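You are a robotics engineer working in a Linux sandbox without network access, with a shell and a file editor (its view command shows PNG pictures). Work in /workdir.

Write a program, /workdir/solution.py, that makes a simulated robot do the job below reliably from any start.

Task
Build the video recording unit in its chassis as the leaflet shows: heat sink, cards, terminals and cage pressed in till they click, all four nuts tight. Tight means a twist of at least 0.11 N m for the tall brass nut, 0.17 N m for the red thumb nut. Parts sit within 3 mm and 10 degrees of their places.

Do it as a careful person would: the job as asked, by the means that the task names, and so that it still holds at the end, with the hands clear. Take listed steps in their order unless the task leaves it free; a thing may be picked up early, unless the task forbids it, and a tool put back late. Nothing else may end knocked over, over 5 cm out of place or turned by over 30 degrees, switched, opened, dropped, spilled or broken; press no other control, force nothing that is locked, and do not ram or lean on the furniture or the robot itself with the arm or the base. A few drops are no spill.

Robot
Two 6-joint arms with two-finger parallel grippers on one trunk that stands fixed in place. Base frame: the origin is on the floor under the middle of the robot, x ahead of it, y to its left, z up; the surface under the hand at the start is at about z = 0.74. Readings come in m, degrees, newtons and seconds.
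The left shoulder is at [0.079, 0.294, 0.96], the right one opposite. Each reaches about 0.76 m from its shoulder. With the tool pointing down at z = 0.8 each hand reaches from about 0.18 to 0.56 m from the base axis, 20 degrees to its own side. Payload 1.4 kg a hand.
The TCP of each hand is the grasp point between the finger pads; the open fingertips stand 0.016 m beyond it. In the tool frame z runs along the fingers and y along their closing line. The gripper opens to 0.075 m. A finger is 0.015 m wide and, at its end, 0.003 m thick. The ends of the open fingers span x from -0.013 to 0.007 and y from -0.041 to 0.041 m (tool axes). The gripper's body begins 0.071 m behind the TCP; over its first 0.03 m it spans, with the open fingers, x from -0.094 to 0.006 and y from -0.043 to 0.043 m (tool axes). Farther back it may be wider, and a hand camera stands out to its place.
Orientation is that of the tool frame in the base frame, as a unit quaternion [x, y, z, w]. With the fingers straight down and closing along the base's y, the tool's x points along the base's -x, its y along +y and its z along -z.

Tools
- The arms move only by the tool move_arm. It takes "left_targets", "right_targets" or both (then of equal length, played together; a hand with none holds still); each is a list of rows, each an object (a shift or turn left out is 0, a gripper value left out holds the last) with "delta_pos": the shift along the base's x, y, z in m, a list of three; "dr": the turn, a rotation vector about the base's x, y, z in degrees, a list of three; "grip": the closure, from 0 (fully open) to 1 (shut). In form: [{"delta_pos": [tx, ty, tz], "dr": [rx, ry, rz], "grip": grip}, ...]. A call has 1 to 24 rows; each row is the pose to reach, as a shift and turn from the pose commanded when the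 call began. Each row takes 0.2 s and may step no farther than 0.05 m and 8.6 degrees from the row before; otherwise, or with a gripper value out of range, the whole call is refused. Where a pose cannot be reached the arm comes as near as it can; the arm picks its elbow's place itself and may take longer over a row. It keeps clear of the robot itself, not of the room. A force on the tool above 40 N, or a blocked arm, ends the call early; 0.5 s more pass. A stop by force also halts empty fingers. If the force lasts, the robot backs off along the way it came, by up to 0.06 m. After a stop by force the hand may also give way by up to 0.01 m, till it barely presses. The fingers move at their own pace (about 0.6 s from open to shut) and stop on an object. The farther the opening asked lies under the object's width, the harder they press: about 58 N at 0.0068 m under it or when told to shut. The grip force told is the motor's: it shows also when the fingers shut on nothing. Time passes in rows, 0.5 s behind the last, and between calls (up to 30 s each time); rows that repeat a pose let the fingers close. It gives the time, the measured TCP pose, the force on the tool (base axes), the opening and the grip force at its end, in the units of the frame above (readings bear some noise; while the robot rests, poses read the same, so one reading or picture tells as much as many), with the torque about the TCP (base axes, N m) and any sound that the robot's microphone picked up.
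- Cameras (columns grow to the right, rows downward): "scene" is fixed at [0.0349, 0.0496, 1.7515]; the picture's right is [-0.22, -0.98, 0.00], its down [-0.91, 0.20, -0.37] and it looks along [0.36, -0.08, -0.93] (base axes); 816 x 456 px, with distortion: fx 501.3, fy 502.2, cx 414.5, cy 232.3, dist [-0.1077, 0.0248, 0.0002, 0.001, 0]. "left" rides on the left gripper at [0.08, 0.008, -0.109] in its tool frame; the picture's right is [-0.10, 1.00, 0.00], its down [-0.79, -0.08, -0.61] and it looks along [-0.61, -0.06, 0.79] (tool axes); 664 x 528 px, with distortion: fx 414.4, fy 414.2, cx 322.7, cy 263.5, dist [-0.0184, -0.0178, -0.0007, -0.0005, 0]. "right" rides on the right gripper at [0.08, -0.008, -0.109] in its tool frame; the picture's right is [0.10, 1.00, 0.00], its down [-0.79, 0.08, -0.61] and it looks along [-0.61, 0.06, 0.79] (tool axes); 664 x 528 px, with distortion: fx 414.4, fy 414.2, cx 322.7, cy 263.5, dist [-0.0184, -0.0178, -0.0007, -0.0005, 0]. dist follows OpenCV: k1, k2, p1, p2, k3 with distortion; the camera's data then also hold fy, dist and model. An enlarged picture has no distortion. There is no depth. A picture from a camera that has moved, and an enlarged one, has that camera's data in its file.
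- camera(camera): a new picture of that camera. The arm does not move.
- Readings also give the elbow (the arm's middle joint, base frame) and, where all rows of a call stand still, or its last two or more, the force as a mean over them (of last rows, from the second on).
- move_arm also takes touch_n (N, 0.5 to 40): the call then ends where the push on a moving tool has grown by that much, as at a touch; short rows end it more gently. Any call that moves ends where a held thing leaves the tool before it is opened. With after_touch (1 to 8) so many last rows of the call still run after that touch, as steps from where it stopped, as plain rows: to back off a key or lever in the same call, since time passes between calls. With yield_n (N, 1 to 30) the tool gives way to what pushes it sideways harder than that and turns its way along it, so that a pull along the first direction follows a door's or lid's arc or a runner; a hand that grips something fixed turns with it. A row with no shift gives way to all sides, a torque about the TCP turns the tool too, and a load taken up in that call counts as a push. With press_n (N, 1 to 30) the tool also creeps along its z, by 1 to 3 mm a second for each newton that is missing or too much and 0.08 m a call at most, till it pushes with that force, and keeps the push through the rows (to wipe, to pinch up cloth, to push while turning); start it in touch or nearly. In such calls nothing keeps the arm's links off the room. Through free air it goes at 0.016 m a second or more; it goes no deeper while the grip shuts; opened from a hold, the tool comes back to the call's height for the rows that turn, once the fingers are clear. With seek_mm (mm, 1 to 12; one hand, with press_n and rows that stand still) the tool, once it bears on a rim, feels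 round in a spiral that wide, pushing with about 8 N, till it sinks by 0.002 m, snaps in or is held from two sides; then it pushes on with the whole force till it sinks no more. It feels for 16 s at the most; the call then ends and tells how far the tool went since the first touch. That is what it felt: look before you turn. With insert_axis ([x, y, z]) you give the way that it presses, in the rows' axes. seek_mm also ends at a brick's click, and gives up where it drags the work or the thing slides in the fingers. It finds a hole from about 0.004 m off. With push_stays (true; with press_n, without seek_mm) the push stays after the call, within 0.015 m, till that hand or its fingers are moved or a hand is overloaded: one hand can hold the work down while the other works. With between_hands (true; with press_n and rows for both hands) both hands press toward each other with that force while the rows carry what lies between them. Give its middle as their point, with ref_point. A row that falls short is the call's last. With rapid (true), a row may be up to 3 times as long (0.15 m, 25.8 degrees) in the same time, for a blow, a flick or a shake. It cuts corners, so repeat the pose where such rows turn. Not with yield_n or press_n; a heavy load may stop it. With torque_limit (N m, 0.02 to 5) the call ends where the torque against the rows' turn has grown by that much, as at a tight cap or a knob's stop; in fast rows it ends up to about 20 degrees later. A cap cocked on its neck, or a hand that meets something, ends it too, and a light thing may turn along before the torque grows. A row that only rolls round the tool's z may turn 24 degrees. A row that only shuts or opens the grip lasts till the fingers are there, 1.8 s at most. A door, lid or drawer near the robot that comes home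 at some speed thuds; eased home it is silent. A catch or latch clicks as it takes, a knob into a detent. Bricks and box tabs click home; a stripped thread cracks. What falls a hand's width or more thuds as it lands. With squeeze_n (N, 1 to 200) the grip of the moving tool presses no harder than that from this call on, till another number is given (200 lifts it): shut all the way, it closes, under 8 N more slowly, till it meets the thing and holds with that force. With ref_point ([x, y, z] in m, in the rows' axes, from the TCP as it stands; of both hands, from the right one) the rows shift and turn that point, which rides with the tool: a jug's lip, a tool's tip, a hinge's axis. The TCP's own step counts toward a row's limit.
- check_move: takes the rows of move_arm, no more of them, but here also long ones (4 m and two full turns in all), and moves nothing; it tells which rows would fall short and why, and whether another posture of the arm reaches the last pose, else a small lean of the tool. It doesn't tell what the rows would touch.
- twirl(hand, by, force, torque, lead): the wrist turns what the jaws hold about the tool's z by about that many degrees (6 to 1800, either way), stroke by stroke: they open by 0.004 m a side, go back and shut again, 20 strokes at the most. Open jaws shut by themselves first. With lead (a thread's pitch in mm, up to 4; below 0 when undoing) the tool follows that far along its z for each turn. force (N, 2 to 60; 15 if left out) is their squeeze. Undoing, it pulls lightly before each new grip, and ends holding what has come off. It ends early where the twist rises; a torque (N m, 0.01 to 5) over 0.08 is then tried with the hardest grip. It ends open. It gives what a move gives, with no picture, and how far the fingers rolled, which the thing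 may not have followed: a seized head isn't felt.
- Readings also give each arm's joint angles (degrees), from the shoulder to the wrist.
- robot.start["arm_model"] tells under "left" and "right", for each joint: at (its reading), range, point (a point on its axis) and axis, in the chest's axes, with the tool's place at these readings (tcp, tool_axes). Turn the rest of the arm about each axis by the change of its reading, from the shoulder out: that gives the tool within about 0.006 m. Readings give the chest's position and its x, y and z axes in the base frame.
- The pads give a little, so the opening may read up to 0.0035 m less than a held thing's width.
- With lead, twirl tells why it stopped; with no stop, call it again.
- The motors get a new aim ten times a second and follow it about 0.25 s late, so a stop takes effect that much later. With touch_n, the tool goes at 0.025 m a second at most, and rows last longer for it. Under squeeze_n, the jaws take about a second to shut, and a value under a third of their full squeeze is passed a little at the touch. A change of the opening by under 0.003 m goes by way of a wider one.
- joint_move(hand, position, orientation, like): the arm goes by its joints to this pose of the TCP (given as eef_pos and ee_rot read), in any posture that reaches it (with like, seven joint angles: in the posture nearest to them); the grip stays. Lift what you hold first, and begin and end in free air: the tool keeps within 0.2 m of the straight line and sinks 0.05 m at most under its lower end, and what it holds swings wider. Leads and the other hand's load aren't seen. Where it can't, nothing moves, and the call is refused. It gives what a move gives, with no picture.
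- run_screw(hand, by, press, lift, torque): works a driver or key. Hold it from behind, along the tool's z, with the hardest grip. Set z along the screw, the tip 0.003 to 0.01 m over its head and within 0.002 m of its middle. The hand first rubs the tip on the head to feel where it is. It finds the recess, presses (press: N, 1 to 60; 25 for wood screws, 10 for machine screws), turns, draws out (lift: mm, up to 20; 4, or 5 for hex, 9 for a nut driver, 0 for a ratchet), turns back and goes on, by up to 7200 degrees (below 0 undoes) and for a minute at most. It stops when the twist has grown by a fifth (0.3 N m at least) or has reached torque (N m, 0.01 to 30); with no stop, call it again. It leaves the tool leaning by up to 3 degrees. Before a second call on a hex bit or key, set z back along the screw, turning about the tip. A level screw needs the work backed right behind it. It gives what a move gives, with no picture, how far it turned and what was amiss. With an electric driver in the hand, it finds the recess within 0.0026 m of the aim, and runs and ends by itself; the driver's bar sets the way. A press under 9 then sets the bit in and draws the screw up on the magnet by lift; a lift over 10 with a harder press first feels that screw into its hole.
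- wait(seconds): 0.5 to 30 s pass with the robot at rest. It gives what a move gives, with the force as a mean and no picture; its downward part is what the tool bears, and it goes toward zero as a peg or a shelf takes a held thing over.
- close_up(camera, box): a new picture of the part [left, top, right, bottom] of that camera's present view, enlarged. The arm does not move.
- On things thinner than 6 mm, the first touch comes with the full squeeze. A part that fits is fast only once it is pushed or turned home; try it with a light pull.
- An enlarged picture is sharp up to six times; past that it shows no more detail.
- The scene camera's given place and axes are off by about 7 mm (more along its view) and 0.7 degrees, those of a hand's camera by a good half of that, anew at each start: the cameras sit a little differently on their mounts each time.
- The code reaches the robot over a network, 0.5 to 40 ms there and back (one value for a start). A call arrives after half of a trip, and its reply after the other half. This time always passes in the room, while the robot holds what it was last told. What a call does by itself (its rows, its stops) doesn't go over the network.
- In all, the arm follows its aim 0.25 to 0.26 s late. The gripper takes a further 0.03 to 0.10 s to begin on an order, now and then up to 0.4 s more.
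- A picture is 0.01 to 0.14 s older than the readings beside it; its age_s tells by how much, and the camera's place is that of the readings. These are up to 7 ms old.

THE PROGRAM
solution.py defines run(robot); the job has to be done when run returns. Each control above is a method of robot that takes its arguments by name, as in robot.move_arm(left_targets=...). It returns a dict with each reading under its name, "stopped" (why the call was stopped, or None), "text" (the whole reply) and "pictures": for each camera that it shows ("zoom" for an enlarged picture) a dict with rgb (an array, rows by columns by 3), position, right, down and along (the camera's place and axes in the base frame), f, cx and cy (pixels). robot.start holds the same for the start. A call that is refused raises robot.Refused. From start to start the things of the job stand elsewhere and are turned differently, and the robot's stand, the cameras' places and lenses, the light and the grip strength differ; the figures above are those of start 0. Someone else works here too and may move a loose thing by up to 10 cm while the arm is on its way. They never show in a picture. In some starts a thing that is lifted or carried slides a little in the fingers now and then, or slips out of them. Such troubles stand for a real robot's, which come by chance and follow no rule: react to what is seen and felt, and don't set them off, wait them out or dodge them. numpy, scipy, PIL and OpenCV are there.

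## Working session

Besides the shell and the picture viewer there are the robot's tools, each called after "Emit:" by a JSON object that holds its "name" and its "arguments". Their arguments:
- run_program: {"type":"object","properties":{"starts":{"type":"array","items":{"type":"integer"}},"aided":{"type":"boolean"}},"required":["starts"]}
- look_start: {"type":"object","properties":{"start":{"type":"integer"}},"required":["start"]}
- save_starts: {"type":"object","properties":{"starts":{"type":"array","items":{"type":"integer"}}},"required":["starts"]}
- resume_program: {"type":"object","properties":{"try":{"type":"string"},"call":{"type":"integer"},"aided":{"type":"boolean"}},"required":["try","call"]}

Start 0 reads:
t: 0.0
left_eef_pos: [0.348, 0.1867, 0.97]
left_ee_rot: [0.0, 1.0, -0.003, 0.0]
left_force: [0.4, -0.5, -0.5]
left_moment: [0.03, 0.02, 0.0]
left_width: 0.0749
left_gripper_force: 0.1
left_joint angles: [18.7, 17.2, 0.0, 87.0, 75.7, 89.7, 18.7]
left_elbow: [0.1539, 0.2724, 1.2106]
right_eef_pos: [0.303, -0.1391, 0.9999]
right_ee_rot: [-0.002, 1.0, -0.001, -0.004]
right_force: [0.3, 0.8, -0.7]
right_moment: [0.05, -0.01, 0.03]
right_width: 0.0752
right_gripper_force: 0.0
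right_joint angles: [29.3, 13.1, 0.0, 85.6, 81.8, 89.9, 29.1]
right_elbow: [0.1272, -0.2578, 1.2158]
chest position: [0.0, 0.0001, 0.96]
chest axes: [[1.0, 0.0, 0.0], [0.0, 1.0, 0.0], [0.0, 0.0, 1.0]]
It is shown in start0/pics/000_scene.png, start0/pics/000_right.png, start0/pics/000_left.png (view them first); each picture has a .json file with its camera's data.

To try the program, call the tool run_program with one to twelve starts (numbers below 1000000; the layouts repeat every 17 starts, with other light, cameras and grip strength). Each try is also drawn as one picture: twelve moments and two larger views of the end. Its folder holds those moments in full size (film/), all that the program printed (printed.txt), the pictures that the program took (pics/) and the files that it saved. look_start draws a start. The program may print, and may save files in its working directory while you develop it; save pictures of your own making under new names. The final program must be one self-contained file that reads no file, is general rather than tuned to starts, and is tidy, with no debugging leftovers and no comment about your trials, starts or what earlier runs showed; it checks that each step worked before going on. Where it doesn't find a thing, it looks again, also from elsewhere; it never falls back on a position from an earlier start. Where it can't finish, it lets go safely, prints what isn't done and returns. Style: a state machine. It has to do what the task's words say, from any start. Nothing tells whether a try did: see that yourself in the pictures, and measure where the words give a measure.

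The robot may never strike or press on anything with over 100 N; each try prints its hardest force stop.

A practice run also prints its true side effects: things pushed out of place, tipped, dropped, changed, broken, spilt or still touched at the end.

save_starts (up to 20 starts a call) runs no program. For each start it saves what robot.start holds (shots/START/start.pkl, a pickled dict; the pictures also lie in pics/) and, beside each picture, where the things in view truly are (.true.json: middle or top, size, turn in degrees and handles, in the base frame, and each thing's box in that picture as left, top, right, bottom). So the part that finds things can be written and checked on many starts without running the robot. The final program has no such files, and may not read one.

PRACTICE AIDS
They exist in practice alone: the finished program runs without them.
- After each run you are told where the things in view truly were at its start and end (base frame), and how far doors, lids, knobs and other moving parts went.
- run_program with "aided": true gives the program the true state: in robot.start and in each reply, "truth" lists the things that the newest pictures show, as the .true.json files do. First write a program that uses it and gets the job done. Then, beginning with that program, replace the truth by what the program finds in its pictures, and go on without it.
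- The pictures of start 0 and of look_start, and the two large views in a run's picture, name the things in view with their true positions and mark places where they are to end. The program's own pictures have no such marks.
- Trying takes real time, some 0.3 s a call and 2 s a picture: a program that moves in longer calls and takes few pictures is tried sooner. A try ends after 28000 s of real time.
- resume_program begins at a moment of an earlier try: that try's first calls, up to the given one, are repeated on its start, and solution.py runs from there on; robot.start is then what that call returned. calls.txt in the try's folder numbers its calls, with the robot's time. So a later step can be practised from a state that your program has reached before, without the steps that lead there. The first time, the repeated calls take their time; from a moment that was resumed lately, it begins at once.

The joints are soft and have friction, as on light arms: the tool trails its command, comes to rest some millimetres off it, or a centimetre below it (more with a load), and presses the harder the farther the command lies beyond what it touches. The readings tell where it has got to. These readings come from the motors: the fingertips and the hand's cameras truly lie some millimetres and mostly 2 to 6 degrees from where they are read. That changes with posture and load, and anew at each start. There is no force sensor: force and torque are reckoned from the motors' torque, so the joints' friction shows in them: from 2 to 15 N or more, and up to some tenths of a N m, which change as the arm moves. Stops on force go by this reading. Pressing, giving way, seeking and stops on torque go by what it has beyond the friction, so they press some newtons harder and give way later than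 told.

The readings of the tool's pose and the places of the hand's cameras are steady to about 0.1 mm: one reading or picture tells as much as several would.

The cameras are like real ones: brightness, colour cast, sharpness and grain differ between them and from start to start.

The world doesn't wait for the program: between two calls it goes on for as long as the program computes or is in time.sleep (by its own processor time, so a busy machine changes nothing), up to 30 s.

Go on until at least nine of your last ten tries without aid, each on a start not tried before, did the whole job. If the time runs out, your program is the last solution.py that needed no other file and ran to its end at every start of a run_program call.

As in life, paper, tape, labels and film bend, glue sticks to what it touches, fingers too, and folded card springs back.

```bash
cd /workdir; ls -laR . | head -100; nproc; free -g; python3 -c "import numpy, scipy, cv2, PIL; print(numpy.__version__, scipy.__version__, cv2.__version__, PIL.__version__)"; python3 --version
```

```text
.:
total 16
drwxr-xr-x  4 agent agent 4096 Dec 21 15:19 .
drwxr-xr-x 22 root  root  4096 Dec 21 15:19 ..
drwxr-xr-x  2 agent agent 4096 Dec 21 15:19 pics
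drwxr-xr-x  3 agent agent 4096 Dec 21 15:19 start0

./pics:
total 8
drwxr-xr-x 2 agent agent 4096 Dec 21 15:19 .
drwxr-xr-x 4 agent agent 4096 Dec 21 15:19 ..

./start0:
total 12
drwxr-xr-x 3 agent agent 4096 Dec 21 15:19 .
drwxr-xr-x 4 agent agent 4096 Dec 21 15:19 ..
drwxr-xr-x 2 agent agent 4096 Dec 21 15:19 pics

./start0/pics:
total 1404
drwxr-xr-x 2 agent agent   4096 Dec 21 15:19 .
drwxr-xr-x 3 agent agent   4096 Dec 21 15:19 ..
-rw-r--r-- 1 agent agent    280 Jan  1  1970 000_left.json
-rw-r--r-- 1 agent agent 421864 Jan  1  1970 000_left.png
-rw-r--r-- 1 agent agent    280 Jan  1  1970 000_right.json
-rw-r--r-- 1 agent agent 470212 Jan  1  1970 000_right.png
-rw-r--r-- 1 agent agent    276 Jan  1  1970 000_scene.json
-rw-r--r-- 1 agent agent 520251 Jan  1  1970 000_scene.png
2
               total        used        free      shared  buff/cache   available
Mem:               3           0           3           0           0           3
Swap:              0           0           0
2.3.5 1.16.1 4.12.0 12.3.0
Python 3.13.15
```

View /workdir/start0/pics/000_scene.png

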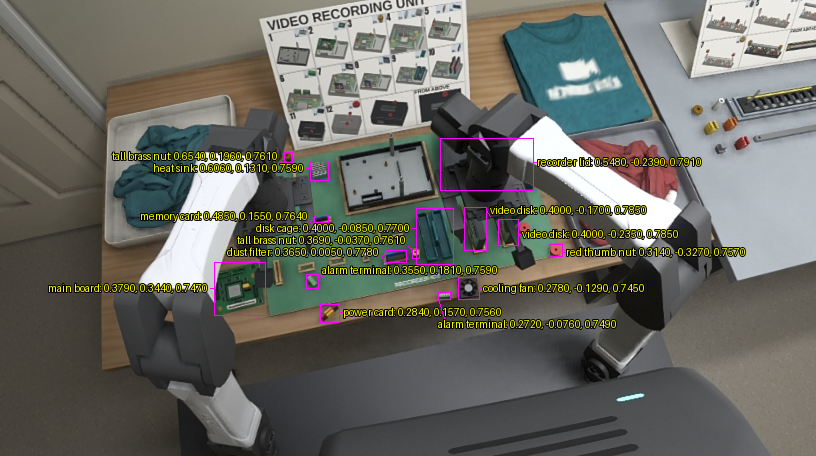

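View /workdir/start0/pics/000_right.png

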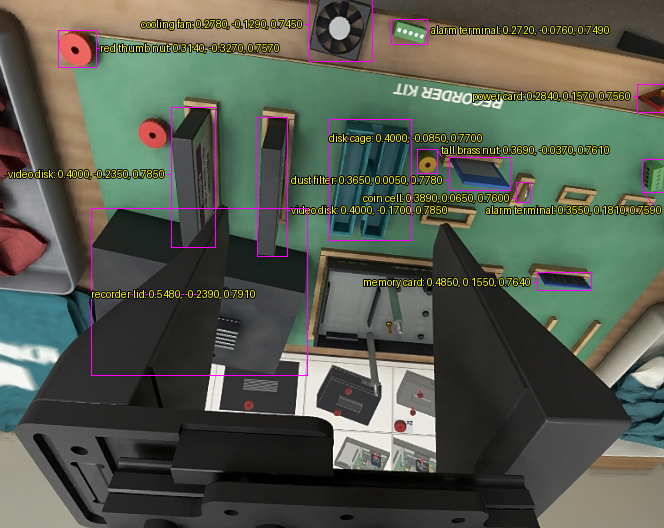

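View /workdir/start0/pics/000_left.png

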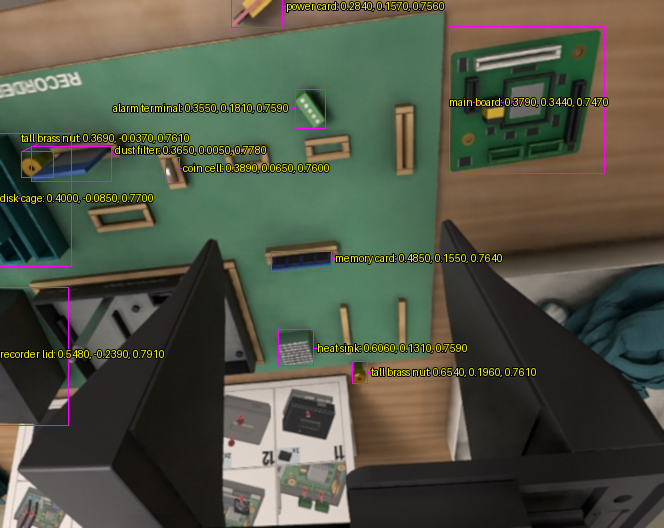

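Emit:
{"name": "save_starts", "arguments": {"starts": [0,1,2,3,4,5,6,7,8,9,10,11,12,13,14,15,16]}}

```text
shots/0: start.pkl, pics/000_scene.true.json, pics/000_right.true.json, pics/000_left.true.json
shots/1: start.pkl, pics/000_scene.true.json, pics/000_right.true.json, pics/000_left.true.json
shots/2: start.pkl, pics/000_scene.true.json, pics/000_right.true.json, pics/000_left.true.json
shots/3: start.pkl, pics/000_scene.true.json, pics/000_right.true.json, pics/000_left.true.json
shots/4: start.pkl, pics/000_scene.true.json, pics/000_right.true.json, pics/000_left.true.json
shots/5: start.pkl, pics/000_scene.true.json, pics/000_right.true.json, pics/000_left.true.json
shots/6: start.pkl, pics/000_scene.true.json, pics/000_right.true.json, pics/000_left.true.json
shots/7: start.pkl, pics/000_scene.true.json, pics/000_right.true.json, pics/000_left.true.json
shots/8: start.pkl, pics/000_scene.true.json, pics/000_right.true.json, pics/000_left.true.json
shots/9: start.pkl, pics/000_scene.true.json, pics/000_right.true.json, pics/000_left.true.json
shots/10: start.pkl, pics/000_scene.true.json, pics/000_right.true.json, pics/000_left.true.json
shots/11: start.pkl, pics/000_scene.true.json, pics/000_right.true.json, pics/000_left.true.json
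shots/12: start.pkl, pics/000_scene.true.json, pics/000_right.true.json, pics/000_left.true.json
shots/13: start.pkl, pics/000_scene.true.json, pics/000_right.true.json, pics/000_left.true.json
shots/14: start.pkl, pics/000_scene.true.json, pics/000_right.true.json, pics/000_left.true.json
shots/15: start.pkl, pics/000_scene.true.json, pics/000_right.true.json, pics/000_left.true.json
shots/16: start.pkl, pics/000_scene.true.json, pics/000_right.true.json, pics/000_left.true.json
```

```bash
cd /workdir; cat start0/pics/*.json; ls -R shots | head -40
```

```text
{"position": [0.2678, 0.1949, 1.0798], "right": [0.097, 0.9953, -0.0057], "down": [0.7876, -0.0733, 0.6117], "along": [0.6085, -0.0638, -0.7911], "f": 414.4, "cx": 322.7, "cy": 263.5, "fy": 414.2, "dist": [-0.0184, -0.0178, -0.0007, -0.0005, 0], "model": "radial", "age_s": 0.096}{"position": [0.2235, -0.1472, 1.1091], "right": [-0.1003, 0.995, -0.0006], "down": [0.7915, 0.0801, 0.6058], "along": [0.6029, 0.0603, -0.7956], "f": 414.4, "cx": 322.7, "cy": 263.5, "fy": 414.2, "dist": [-0.0184, -0.0178, -0.0007, -0.0005, 0], "model": "radial", "age_s": 0.096}{"position": [0.0349, 0.0496, 1.7515], "right": [-0.2161, -0.9764, 0.0], "down": [-0.9063, 0.2006, -0.3719], "along": [0.3631, -0.0804, -0.9283], "f": 501.3, "cx": 414.5, "cy": 232.3, "fy": 502.2, "dist": [-0.1077, 0.0248, 0.0002, 0.001, 0], "model": "radial", "age_s": 0.109}shots:
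0
1
10
11
12
13
14
15
16
2
3
4
5
6
7
8
9

shots/0:
pics
start.pkl

shots/0/pics:
000_left.json
000_left.png
000_left.true.json
000_right.json
000_right.png
000_right.true.json
000_scene.json
000_scene.png
000_scene.true.json

shots/1:
pics
start.pkl

shots/1/pics:
000_left.json
```

```bash
cd /workdir; cat shots/0/pics/000_scene.true.json; echo; python3 -c "
import pickle
s=pickle.load(open('shots/0/start.pkl','rb'))
for k,v in s.items():
    if k=='pictures':
        for c,p in v.items(): print(c,{a:(b if a!='rgb' else b.shape) for a,b in p.items()})
    else: print(k,':',v)
"
```

```text
{"time_s": 0.0, "things": [{"name": "main board", "centre": [0.379, 0.344, 0.747], "size": [0.108, 0.094, 0.015], "yaw": -88.0, "tilt": 0, "foot_top_z": [0.74, 0.755], "box": [214, 262, 265, 315]}, {"name": "coin cell", "centre": [0.389, 0.065, 0.76], "size": [0.003, 0.02, 0.02], "yaw": -90.0, "tilt": 3, "foot_top_z": [0.749, 0.77]}, {"name": "cooling fan", "centre": [0.278, -0.129, 0.745], "size": [0.04, 0.01, 0.04], "yaw": 84.0, "tilt": 90, "foot_top_z": [0.74, 0.75], "box": [458, 277, 479, 299]}, {"name": "dust filter", "centre": [0.365, 0.005, 0.778], "size": [0.04, 0.003, 0.056], "yaw": -90.0, "tilt": 0, "foot_top_z": [0.75, 0.806], "box": [385, 250, 406, 262]}, {"name": "video disk", "centre": [0.4, -0.17, 0.785], "size": [0.015, 0.1, 0.07], "yaw": -90.0, "tilt": 0, "foot_top_z": [0.75, 0.82], "box": [464, 207, 486, 250]}, {"name": "video disk", "centre": [0.4, -0.235, 0.785], "size": [0.015, 0.1, 0.07], "yaw": -90.0, "tilt": 0, "foot_top_z": [0.75, 0.82], "box": [498, 219, 518, 245]}, {"name": "recorder lid", "centre": [0.548, -0.239, 0.791], "size": [0.197, 0.137, 0.083], "yaw": 81.0, "tilt": 0, "foot_top_z": [0.75, 0.833], "box": [440, 138, 533, 190]}, {"name": "tall brass nut",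 "centre": [0.654, 0.196, 0.761], "size": [0.016, 0.016, 0.022], "yaw": 33.0, "tilt": 0, "foot_top_z": [0.75, 0.772], "box": [284, 152, 292, 162]}, {"name": "tall brass nut", "centre": [0.369, -0.037, 0.761], "size": [0.016, 0.016, 0.022], "yaw": -177.0, "tilt": 0, "foot_top_z": [0.75, 0.772], "box": [412, 249, 419, 258]}, {"name": "heat sink", "centre": [0.606, 0.131, 0.759], "size": [0.032, 0.032, 0.019], "yaw": -176.0, "tilt": 0, "foot_top_z": [0.75, 0.769], "box": [310, 161, 328, 180]}, {"name": "memory card", "centre": [0.485, 0.155, 0.764], "size": [0.054, 0.004, 0.028], "yaw": -90.0, "tilt": 0, "foot_top_z": [0.75, 0.778], "box": [314, 215, 328, 222]}, {"name": "power card", "centre": [0.284, 0.157, 0.756], "size": [0.01, 0.042, 0.032], "yaw": 30.0, "tilt": 1, "foot_top_z": [0.74, 0.772], "box": [320, 304, 339, 322]}, {"name": "alarm terminal", "centre": [0.355, 0.181, 0.759], "size": [0.024, 0.01, 0.019], "yaw": 29.0, "tilt": 0, "foot_top_z": [0.75, 0.769], "box": [306, 274, 318, 288]}, {"name": "alarm terminal", "centre": [0.272, -0.076, 0.749], "size": [0.024, 0.01, 0.019], "yaw": -96.0, "tilt": 0, "foot_top_z": [0.74, 0.759], "box": [438, 292, 450, 299]}, {"name": "disk cage", "centre": [0.4, -0.085, 0.77], "size": [0.054, 0.108, 0.04], "yaw": -90.0, "tilt": 0, "foot_top_z": [0.75, 0.79], "box": [416, 208, 453, 264]}, {"name": "red thumb nut", "centre": [0.314, -0.327, 0.757], "size": [0.024, 0.024, 0.014], "yaw": 113.0, "tilt": 0, "foot_top_z": [0.75, 0.764], "box": [549, 244, 562, 256]}]}
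stopped : None
text : t: 0.0
left_eef_pos: [0.348, 0.1867, 0.97]
left_ee_rot: [0.0, 1.0, -0.003, 0.0]
left_force: [0.4, -0.5, -0.5]
left_moment: [0.03, 0.02, 0.0]
left_width: 0.0749
left_gripper_force: 0.1
left_joint angles: [18.7, 17.2, 0.0, 87.0, 75.7, 89.7, 18.7]
left_elbow: [0.1539, 0.2724, 1.2106]
right_eef_pos: [0.303, -0.1391, 0.9999]
right_ee_rot: [-0.002, 1.0, -0.001, -0.004]
right_force: [0.3, 0.8, -0.7]
right_moment: [0.05, -0.01, 0.03]
right_width: 0.0752
right_gripper_force: 0.0
right_joint angles: [29.3, 13.1, 0.0, 85.6, 81.8, 89.9, 29.1]
right_elbow: [0.1272, -0.2578, 1.2158]
chest position: [0.0, 0.0001, 0.96]
chest axes: [[1.0, 0.0, 0.0], [0.0, 1.0, 0.0], [0.0, 0.0, 1.0]]
t : 0.0
left_eef_pos : [0.348, 0.1867, 0.97]
left_ee_rot : [0.0, 1.0, -0.003, 0.0]
left_force : [0.4, -0.5, -0.5]
left_moment : [0.03, 0.02, 0.0]
left_width : 0.0749
left_gripper_force : 0.1
left_joint angles : [18.7, 17.2, 0.0, 87.0, 75.7, 89.7, 18.7]
left_elbow : [0.1539, 0.2724, 1.2106]
right_eef_pos : [0.303, -0.1391, 0.9999]
right_ee_rot : [-0.002, 1.0, -0.001, -0.004]
right_force : [0.3, 0.8, -0.7]
right_moment : [0.05, -0.01, 0.03]
right_width : 0.0752
right_gripper_force : 0.0
right_joint angles : [29.3, 13.1, 0.0, 85.6, 81.8, 89.9, 29.1]
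right_elbow : [0.1272, -0.2578, 1.2158]
chest position : [0.0, 0.0001, 0.96]
chest axes : [[1.0, 0.0, 0.0], [0.0, 1.0, 0.0], [0.0, 0.0, 1.0]]
scene {'position': array([0.0349, 0.0496, 1.7515]), 'right': array([-0.2161, -0.9764,  0.    ]), 'down': array([-0.9063,  0.2006, -0.3719]), 'along': array([ 0.3631, -0.0804, -0.9283]), 'f': 501.3, 'cx': 414.5, 'cy': 232.3, 'fy': 502.2, 'dist': array([-0.1077,  0.0248,  0.0002,  0.001 ,  0.    ]), 'model': 'radial', 'age_s': 0.109, 'rgb': (456, 816, 3)}
right {'position': array([ 0.2235, -0.1472,  1.1091]), 'right': array([-1.003e-01,  9.950e-01, -6.000e-04]), 'down': array([0.7915, 0.0801, 0.6058]), 'along': array([ 0.6029,  0.0603, -0.7956]), 'f': 414.4, 'cx': 322.7, 'cy': 263.5, 'fy': 414.2, 'dist': array([-0.0184, -0.0178, -0.0007, -0.0005,  0.    ]), 'model': 'radial', 'age_s': 0.096, 'rgb': (528, 664, 3)}
left {'position': array([0.2678, 0.1949, 1.0798]), 'right': array([ 0.097 ,  0.9953, -0.0057]), 'down': array([ 0.7876, -0.0733,  0.6117]), 'along': array([ 0.6085, -0.0638, -0.7911]), 'f': 414.4, 'cx': 322.7, 'cy': 263.5, 'fy': 414.2, 'dist': array([-0.0184, -0.0178, -0.0007, -0.0005,  0.    ]), 'model': 'radial', 'age_s': 0.096, 'rgb': (528, 664, 3)}
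arm_model : {'left': {'at': [18.68, 17.22, 0.0, 86.96, 75.73, 89.66, 18.7], 'range': [[-148.0, 173.0], [-88.0, 118.0], [0.0, 0.0], [2.0, 175.0], [-88.0, 88.0], [2.0, 178.0], [-118.0, 118.0]], 'point': [[0.06, 0.3, -0.0409], [0.0789, 0.2936, 0.0], [0.0789, 0.2936, 0.0], [0.153, 0.2685, 0.2522], [0.3919, 0.1878, 0.2503], [0.4295, 0.1751, 0.1764], [0.392, 0.1875, 0.141]], 'axis': [[0.0, 0.0, -1.0], [0.3203, 0.9473, 0.0], [0.0, 0.0, 0.0], [0.3203, 0.9473, 0.0], [0.3203, 0.9473, 0.0], [0.9473, -0.3203, 0.0016], [0.0004, 0.0062, 1.0]], 'slides': [False, False, False, False, False, False, False], 'tcp': [0.348, 0.1867, 0.01], 'tool_axes': [[-1.0, -0.0003, 0.0004], [-0.0003, 1.0, -0.0062], [-0.0004, -0.0062, -1.0]]}, 'right': {'at': [29.27, 13.06, 0.0, 85.57, 81.79, 89.88, 29.11], 'range': [[-148.0, 173.0], [-88.0, 118.0], [0.0, 0.0], [2.0, 175.0], [-88.0, 88.0], [2.0, 178.0], [-118.0, 118.0]], 'point': [[0.06, -0.3, -0.0409], [0.0774, -0.2902, 0.0], [0.0774, -0.2902, 0.0], [0.1295, -0.261, 0.2572], [0.3486, -0.1382, 0.2797], [0.3826, -0.1192, 0.2055], [0.3479, -0.1386, 0.1705]], 'axis': [[0.0, 0.0, 1.0], [-0.4889, 0.8723, 0.0], [0.0, 0.0, 0.0], [-0.4889, 0.8723, 0.0], [-0.4889, 0.8723, 0.0], [-0.8723, -0.4889, 0.0073], [-0.0074, -0.0018, -1.0]], 'slides': [False, False, False, False, False, False, False], 'tcp': [0.3029, -0.1389, 0.0398], 'tool_axes': [[-1.0, -0.0028, 0.0074], [-0.0028, 1.0, -0.0018], [-0.0074, -0.0018, -1.0]]}}
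```

View /workdir/shots/1/pics/000_scene.png

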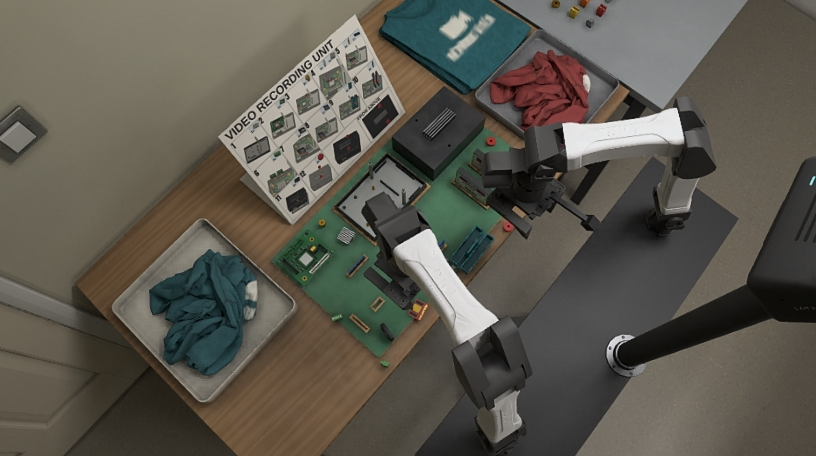

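```bash
cd /workdir; mkdir -p tmp; python3 -c "
from PIL import Image
for k in range(3):
    ims=[Image.open(f'shots/{i}/pics/000_scene.png') for i in range(k*6,min(17,k*6+6))]
    W=Image.new('RGB',(816*2,456*3))
    for j,im in enumerate(ims): W.paste(im,((j%2)*816,(j//2)*456))
    W.save(f'tmp/sheet{k}.png')
"
cat > solution.py <<'EOF'
import numpy as np, pickle
from PIL import Image
def run(robot):
    print(robot.start.keys())
    print(robot.start.get('truth'))
    r=robot.close_up(camera='scene', box=[250,0,480,150])
    print(r['text'])
    print({k:v for k,v in r['pictures']['zoom'].items() if k!='rgb'}, r['pictures']['zoom']['rgb'].shape)
    r=robot.close_up(camera='scene', box=[320,130,460,220])
    print(r['text'])
    r=robot.move_arm(left_targets=[{'delta_pos':[0.002*i,-0.015*i,0.0],'dr':[0,-2*i,0]} for i in range(1,11)], right_targets=[{'delta_pos':[0,-0.015*i,0.0]} for i in range(1,11)])
    print(r['text'], r['pictures'].keys())
    r=robot.camera(camera='left')
    print(r['text'])
    print(r.keys())
    r=robot.camera(camera='scene')
    print(dir(robot))
EOF
```

```text
(no output)
```

Emit:
{"name": "run_program", "arguments": {"starts": [0], "aided": true}}

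```text
start 0: the program ran to its end; ended at 3 s after 5 calls; force stops 0; side effects: none; picture: runs/002_start0/film.png
truly, at the start (base frame, m): main board middle [0.379, 0.344, 0.747], turned -88.0 degrees; coin cell middle [0.389, 0.065, 0.76], turned -90.0 degrees; cooling fan middle [0.278, -0.129, 0.745], turned 84.0 degrees; dust filter middle [0.365, 0.005, 0.778], turned -90.0 degrees; video disk middle [0.4, -0.17, 0.785], turned -90.0 degrees; video disk middle [0.4, -0.235, 0.785], turned -90.0 degrees; recorder lid middle [0.548, -0.239, 0.791], turned 81.0 degrees; tall brass nut middle [0.654, 0.196, 0.761], turned 33.0 degrees; tall brass nut middle [0.369, -0.037, 0.761], turned -177.0 degrees; heat sink middle [0.606, 0.131, 0.759], turned -176.0 degrees; memory card middle [0.485, 0.155, 0.764], turned -90.0 degrees; power card middle [0.284, 0.157, 0.756], turned 30.0 degrees; alarm terminal middle [0.355, 0.181, 0.759], turned 29.0 degrees; alarm terminal middle [0.272, -0.076, 0.749], turned -96.0 degrees; disk cage middle [0.4, -0.085, 0.77], turned -90.0 degrees; red thumb nut middle [0.314, -0.327, 0.757], turned 113.0 degrees
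truly, at the end (base frame, m): main board middle [0.379, 0.344, 0.747], turned -88.0 degrees; coin cell middle [0.389, 0.065, 0.76], turned -90.0 degrees; cooling fan middle [0.278, -0.129, 0.745], turned 84.0 degrees; dust filter middle [0.365, 0.005, 0.778], turned -90.0 degrees; video disk middle [0.4, -0.17, 0.785], turned -90.0 degrees; video disk middle [0.4, -0.235, 0.785], turned -90.0 degrees; recorder lid middle [0.548, -0.239, 0.791], turned 81.0 degrees; tall brass nut middle [0.654, 0.196, 0.761], turned 33.0 degrees; tall brass nut middle [0.369, -0.037, 0.761], turned -177.0 degrees; heat sink middle [0.606, 0.131, 0.759], turned -176.0 degrees; memory card middle [0.485, 0.155, 0.764], turned -90.0 degrees; power card middle [0.284, 0.157, 0.756], turned 30.0 degrees; alarm terminal middle [0.355, 0.181, 0.759], turned 29.0 degrees; alarm terminal middle [0.272, -0.076, 0.749], turned -96.0 degrees; disk cage middle [0.4, -0.085, 0.77], turned -90.0 degrees; red thumb nut middle [0.314, -0.327, 0.757], turned 113.0 degrees
 0.764], 'size': [0.054, 0.004, 0.028], 'yaw': -90.0, 'tilt': 0, 'foot_top_z': [0.75, 0.778]}, {'name': 'power card', 'centre': [0.284, 0.157, 0.756], 'size': [0.01, 0.042, 0.032], 'yaw': 30.0, 'tilt': 1, 'foot_top_z': [0.74, 0.772]}, {'name': 'alarm terminal', 'centre': [0.355, 0.181, 0.759], 'size': [0.024, 0.01, 0.019], 'yaw': 29.0, 'tilt': 0, 'foot_top_z': [0.75, 0.769]}, {'name': 'alarm terminal', 'centre': [0.272, -0.076, 0.749], 'size': [0.024, 0.01, 0.019], 'yaw': -96.0, 'tilt': 0, 'foot_top_z': [0.74, 0.759]}, {'name': 'disk cage', 'centre': [0.4, -0.085, 0.77], 'size': [0.054, 0.108, 0.04], 'yaw': -90.0, 'tilt': 0, 'foot_top_z': [0.75, 0.79]}, {'name': 'red thumb nut', 'centre': [0.314, -0.327, 0.757], 'size': [0.024, 0.024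, 0.014], 'yaw': 113.0, 'tilt': 0, 'foot_top_z': [0.75, 0.764]}]
2.87 times; it has an f, cx and cy of its own
{'position': array([0.0349, 0.0496, 1.7515]), 'right': array([-0.2161, -0.9764,  0.    ]), 'down': array([-0.9063,  0.2006, -0.3719]), 'along': array([ 0.3631, -0.0804, -0.9283]), 'f': 1436.8, 'cx': 556.5, 'cy': 688.9, 'age_s': 0.089} (453, 816, 3)
4.99 times; it has an f, cx and cy of its own
t: 2.7
left_eef_pos: [0.3673, 0.0405, 0.9698]
left_ee_rot: [0.002, 0.985, -0.005, 0.17]
left_force: [-0.5, 1.0, -0.4]
left_moment: [0.01, 0.02, -0.04]
left_width: 0.0749
left_gripper_force: 0.1
left_joint angles: [41.3, 21.9, 0.0, 80.1, 62.6, 102.3, 39.4]
left_elbow: [0.1503, 0.2226, 1.2048]
right_eef_pos: [0.3047, -0.2878, 0.9994]
right_ee_rot: [-0.001, 1.0, -0.003, -0.004]
right_force: [1.0, 0.7, 0.1]
right_moment: [-0.01, 0.01, -0.02]
right_width: 0.0752
right_gripper_force: 0.1
right_joint angles: [2.6, 4.2, 0.0, 96.0, 80.4, 90.3, 2.5]
right_elbow: [0.0994, -0.2968, 1.2225]
left joints allow a turn about the tool's z of: [160.0, -80.0]
right joints allow a turn about the tool's z of: [120.0, -130.0]
chest position: [0.0, 0.0001, 0.96]
chest axes: [[1.0, 0.0, 0.0], [0.0, 1.0, 0.0], [0.0, 0.0, 1.0]] dict_keys([])
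taken
dict_keys(['stopped', 'text', 'taken', 'truth', 'pictures'])
['Refused', '__class__', '__delattr__', '__dict__', '__dir__', '__doc__', '__eq__', '__firstlineno__', '__format__', '__ge__', '__getattr__', '__getattribute__', '__getstate__', '__gt__', '__hash__', '__init__', '__init_subclass__', '__le__', '__lt__', '__module__', '__ne__', '__new__', '__reduce__', '__reduce_ex__', '__repr__', '__setattr__', '__sizeof__', '__static_attributes__', '__str__', '__subclasshook__', '__weakref__', '_answer', '_n', 'start']
```

View /workdir/tmp/sheet0.png

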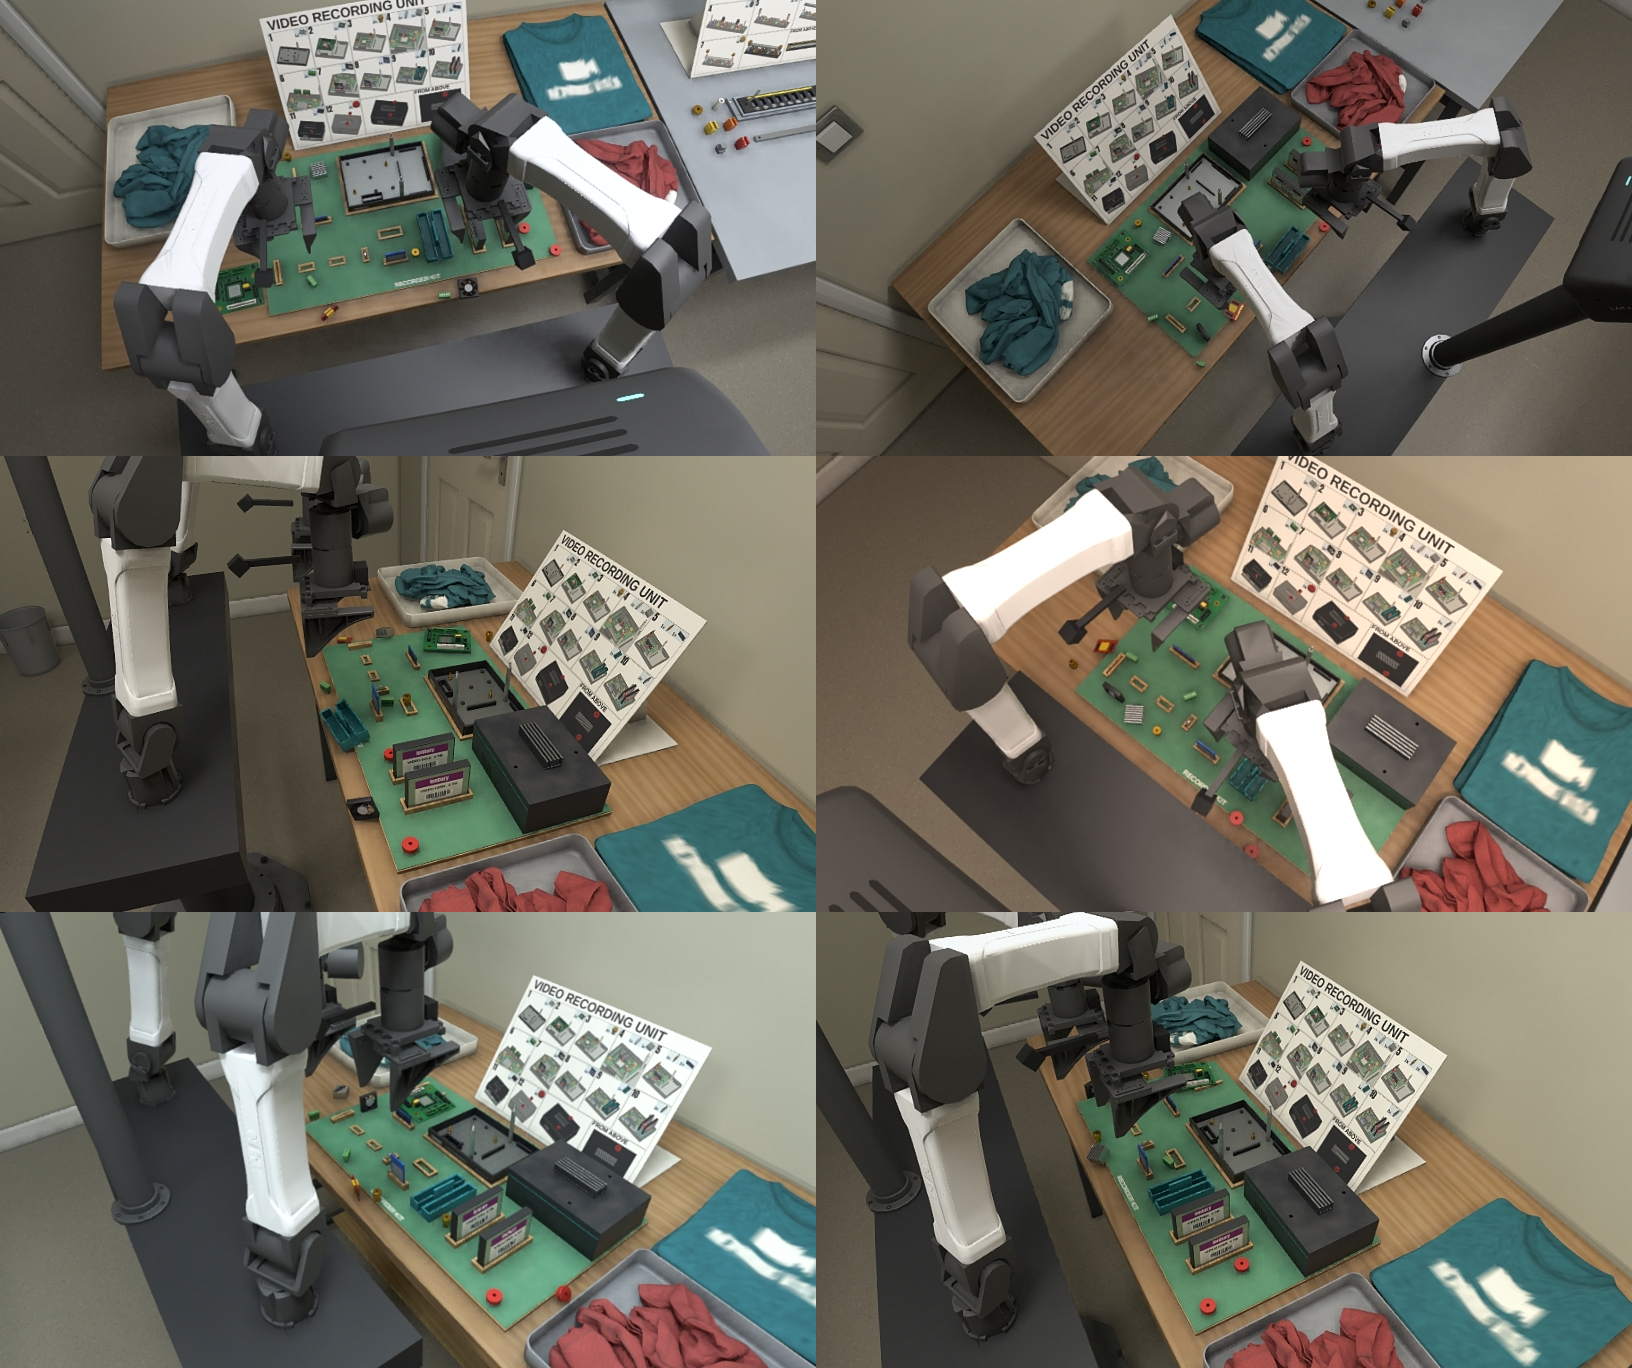

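```bash
cd /workdir; ls -R runs/002_start0; cat runs/002_start0/calls.txt; cat runs/002_start0/printed.txt | cut -c1-3000 | head -3
```

```text
runs/002_start0:
calls.txt
film
film.png
pics
printed.txt
solution.py

runs/002_start0/film:
00_0s.png
01_0s.png
02_0s.png
03_3s.png
04_3s.png
05_3s.png
06_3s.png
07_3s.png
08_3s.png
09_3s.png
10_3s.png
11_3s.png

runs/002_start0/pics:
000_left.json
000_left.png
000_right.json
000_right.png
000_scene.json
000_scene.png
001_zoom.json
001_zoom.png
002_zoom.json
002_zoom.png
004_left.json
004_left.png
005_scene.json
005_scene.png
1 0.1 s close_up
2 0.1 s close_up
3 2.7 s move_arm
4 2.7 s camera
5 2.8 s camera
dict_keys(['stopped', 'text', 't', 'left_eef_pos', 'left_ee_rot', 'left_force', 'left_moment', 'left_width', 'left_gripper_force', 'left_joint angles', 'left_elbow', 'right_eef_pos', 'right_ee_rot', 'right_force', 'right_moment', 'right_width', 'right_gripper_force', 'right_joint angles', 'right_elbow', 'chest position', 'chest axes', 'truth', 'pictures', 'arm_model'])
[{'name': 'main board', 'centre': [0.379, 0.344, 0.747], 'size': [0.108, 0.094, 0.015], 'yaw': -88.0, 'tilt': 0, 'foot_top_z': [0.74, 0.755]}, {'name': 'coin cell', 'centre': [0.389, 0.065, 0.76], 'size': [0.003, 0.02, 0.02], 'yaw': -90.0, 'tilt': 3, 'foot_top_z': [0.749, 0.77]}, {'name': 'cooling fan', 'centre': [0.278, -0.129, 0.745], 'size': [0.04, 0.01, 0.04], 'yaw': 84.0, 'tilt': 90, 'foot_top_z': [0.74, 0.75]}, {'name': 'dust filter', 'centre': [0.365, 0.005, 0.778], 'size': [0.04, 0.003, 0.056], 'yaw': -90.0, 'tilt': 0, 'foot_top_z': [0.75, 0.806]}, {'name': 'video disk', 'centre': [0.4, -0.17, 0.785], 'size': [0.015, 0.1, 0.07], 'yaw': -90.0, 'tilt': 0, 'foot_top_z': [0.75, 0.82]}, {'name': 'video disk', 'centre': [0.4, -0.235, 0.785], 'size': [0.015, 0.1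, 0.07], 'yaw': -90.0, 'tilt': 0, 'foot_top_z': [0.75, 0.82]}, {'name': 'recorder lid', 'centre': [0.548, -0.239, 0.791], 'size': [0.197, 0.137, 0.083], 'yaw': 81.0, 'tilt': 0, 'foot_top_z': [0.75, 0.833]}, {'name': 'tall brass nut', 'centre': [0.654, 0.196, 0.761], 'size': [0.016, 0.016, 0.022], 'yaw': 33.0, 'tilt': 0, 'foot_top_z': [0.75, 0.772]}, {'name': 'tall brass nut', 'centre': [0.369, -0.037, 0.761], 'size': [0.016, 0.016, 0.022], 'yaw': -177.0, 'tilt': 0, 'foot_top_z': [0.75, 0.772]}, {'name': 'heat sink', 'centre': [0.606, 0.131, 0.759], 'size': [0.032, 0.032, 0.019], 'yaw': -176.0, 'tilt': 0, 'foot_top_z': [0.75, 0.769]}, {'name': 'memory card', 'centre': [0.485, 0.155, 0.764], 'size': [0.054, 0.004, 0.028], 'yaw': -90.0, 'tilt': 0, 'foot_top_z': [0.75, 0.778]}, {'name': 'power card', 'centre': [0.284, 0.157, 0.756], 'size': [0.01, 0.042, 0.032], 'yaw': 30.0, 'tilt': 1, 'foot_top_z': [0.74, 0.772]}, {'name': 'alarm terminal', 'centre': [0.355, 0.181, 0.759], 'size': [0.024, 0.01, 0.019], 'yaw': 29.0, 'tilt': 0, 'foot_top_z': [0.75, 0.769]}, {'name': 'alarm terminal', 'centre': [0.272, -0.076, 0.749], 'size': [0.024, 0.01, 0.019], 'yaw': -96.0, 'tilt': 0, 'foot_top_z': [0.74, 0.759]}, {'name': 'disk cage', 'centre': [0.4, -0.085, 0.77], 'size': [0.054, 0.108, 0.04], 'yaw': -90.0, 'tilt': 0, 'foot_top_z': [0.75, 0.79]}, {'name': 'red thumb nut', 'centre': [0.314, -0.327, 0.757], 'size': [0.024, 0.024, 0.014], 'yaw': 113.0, 'tilt': 0, 'foot_top_z': [0.75, 0.764]}]
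2.87 times; it has an f, cx and cy of its own
```

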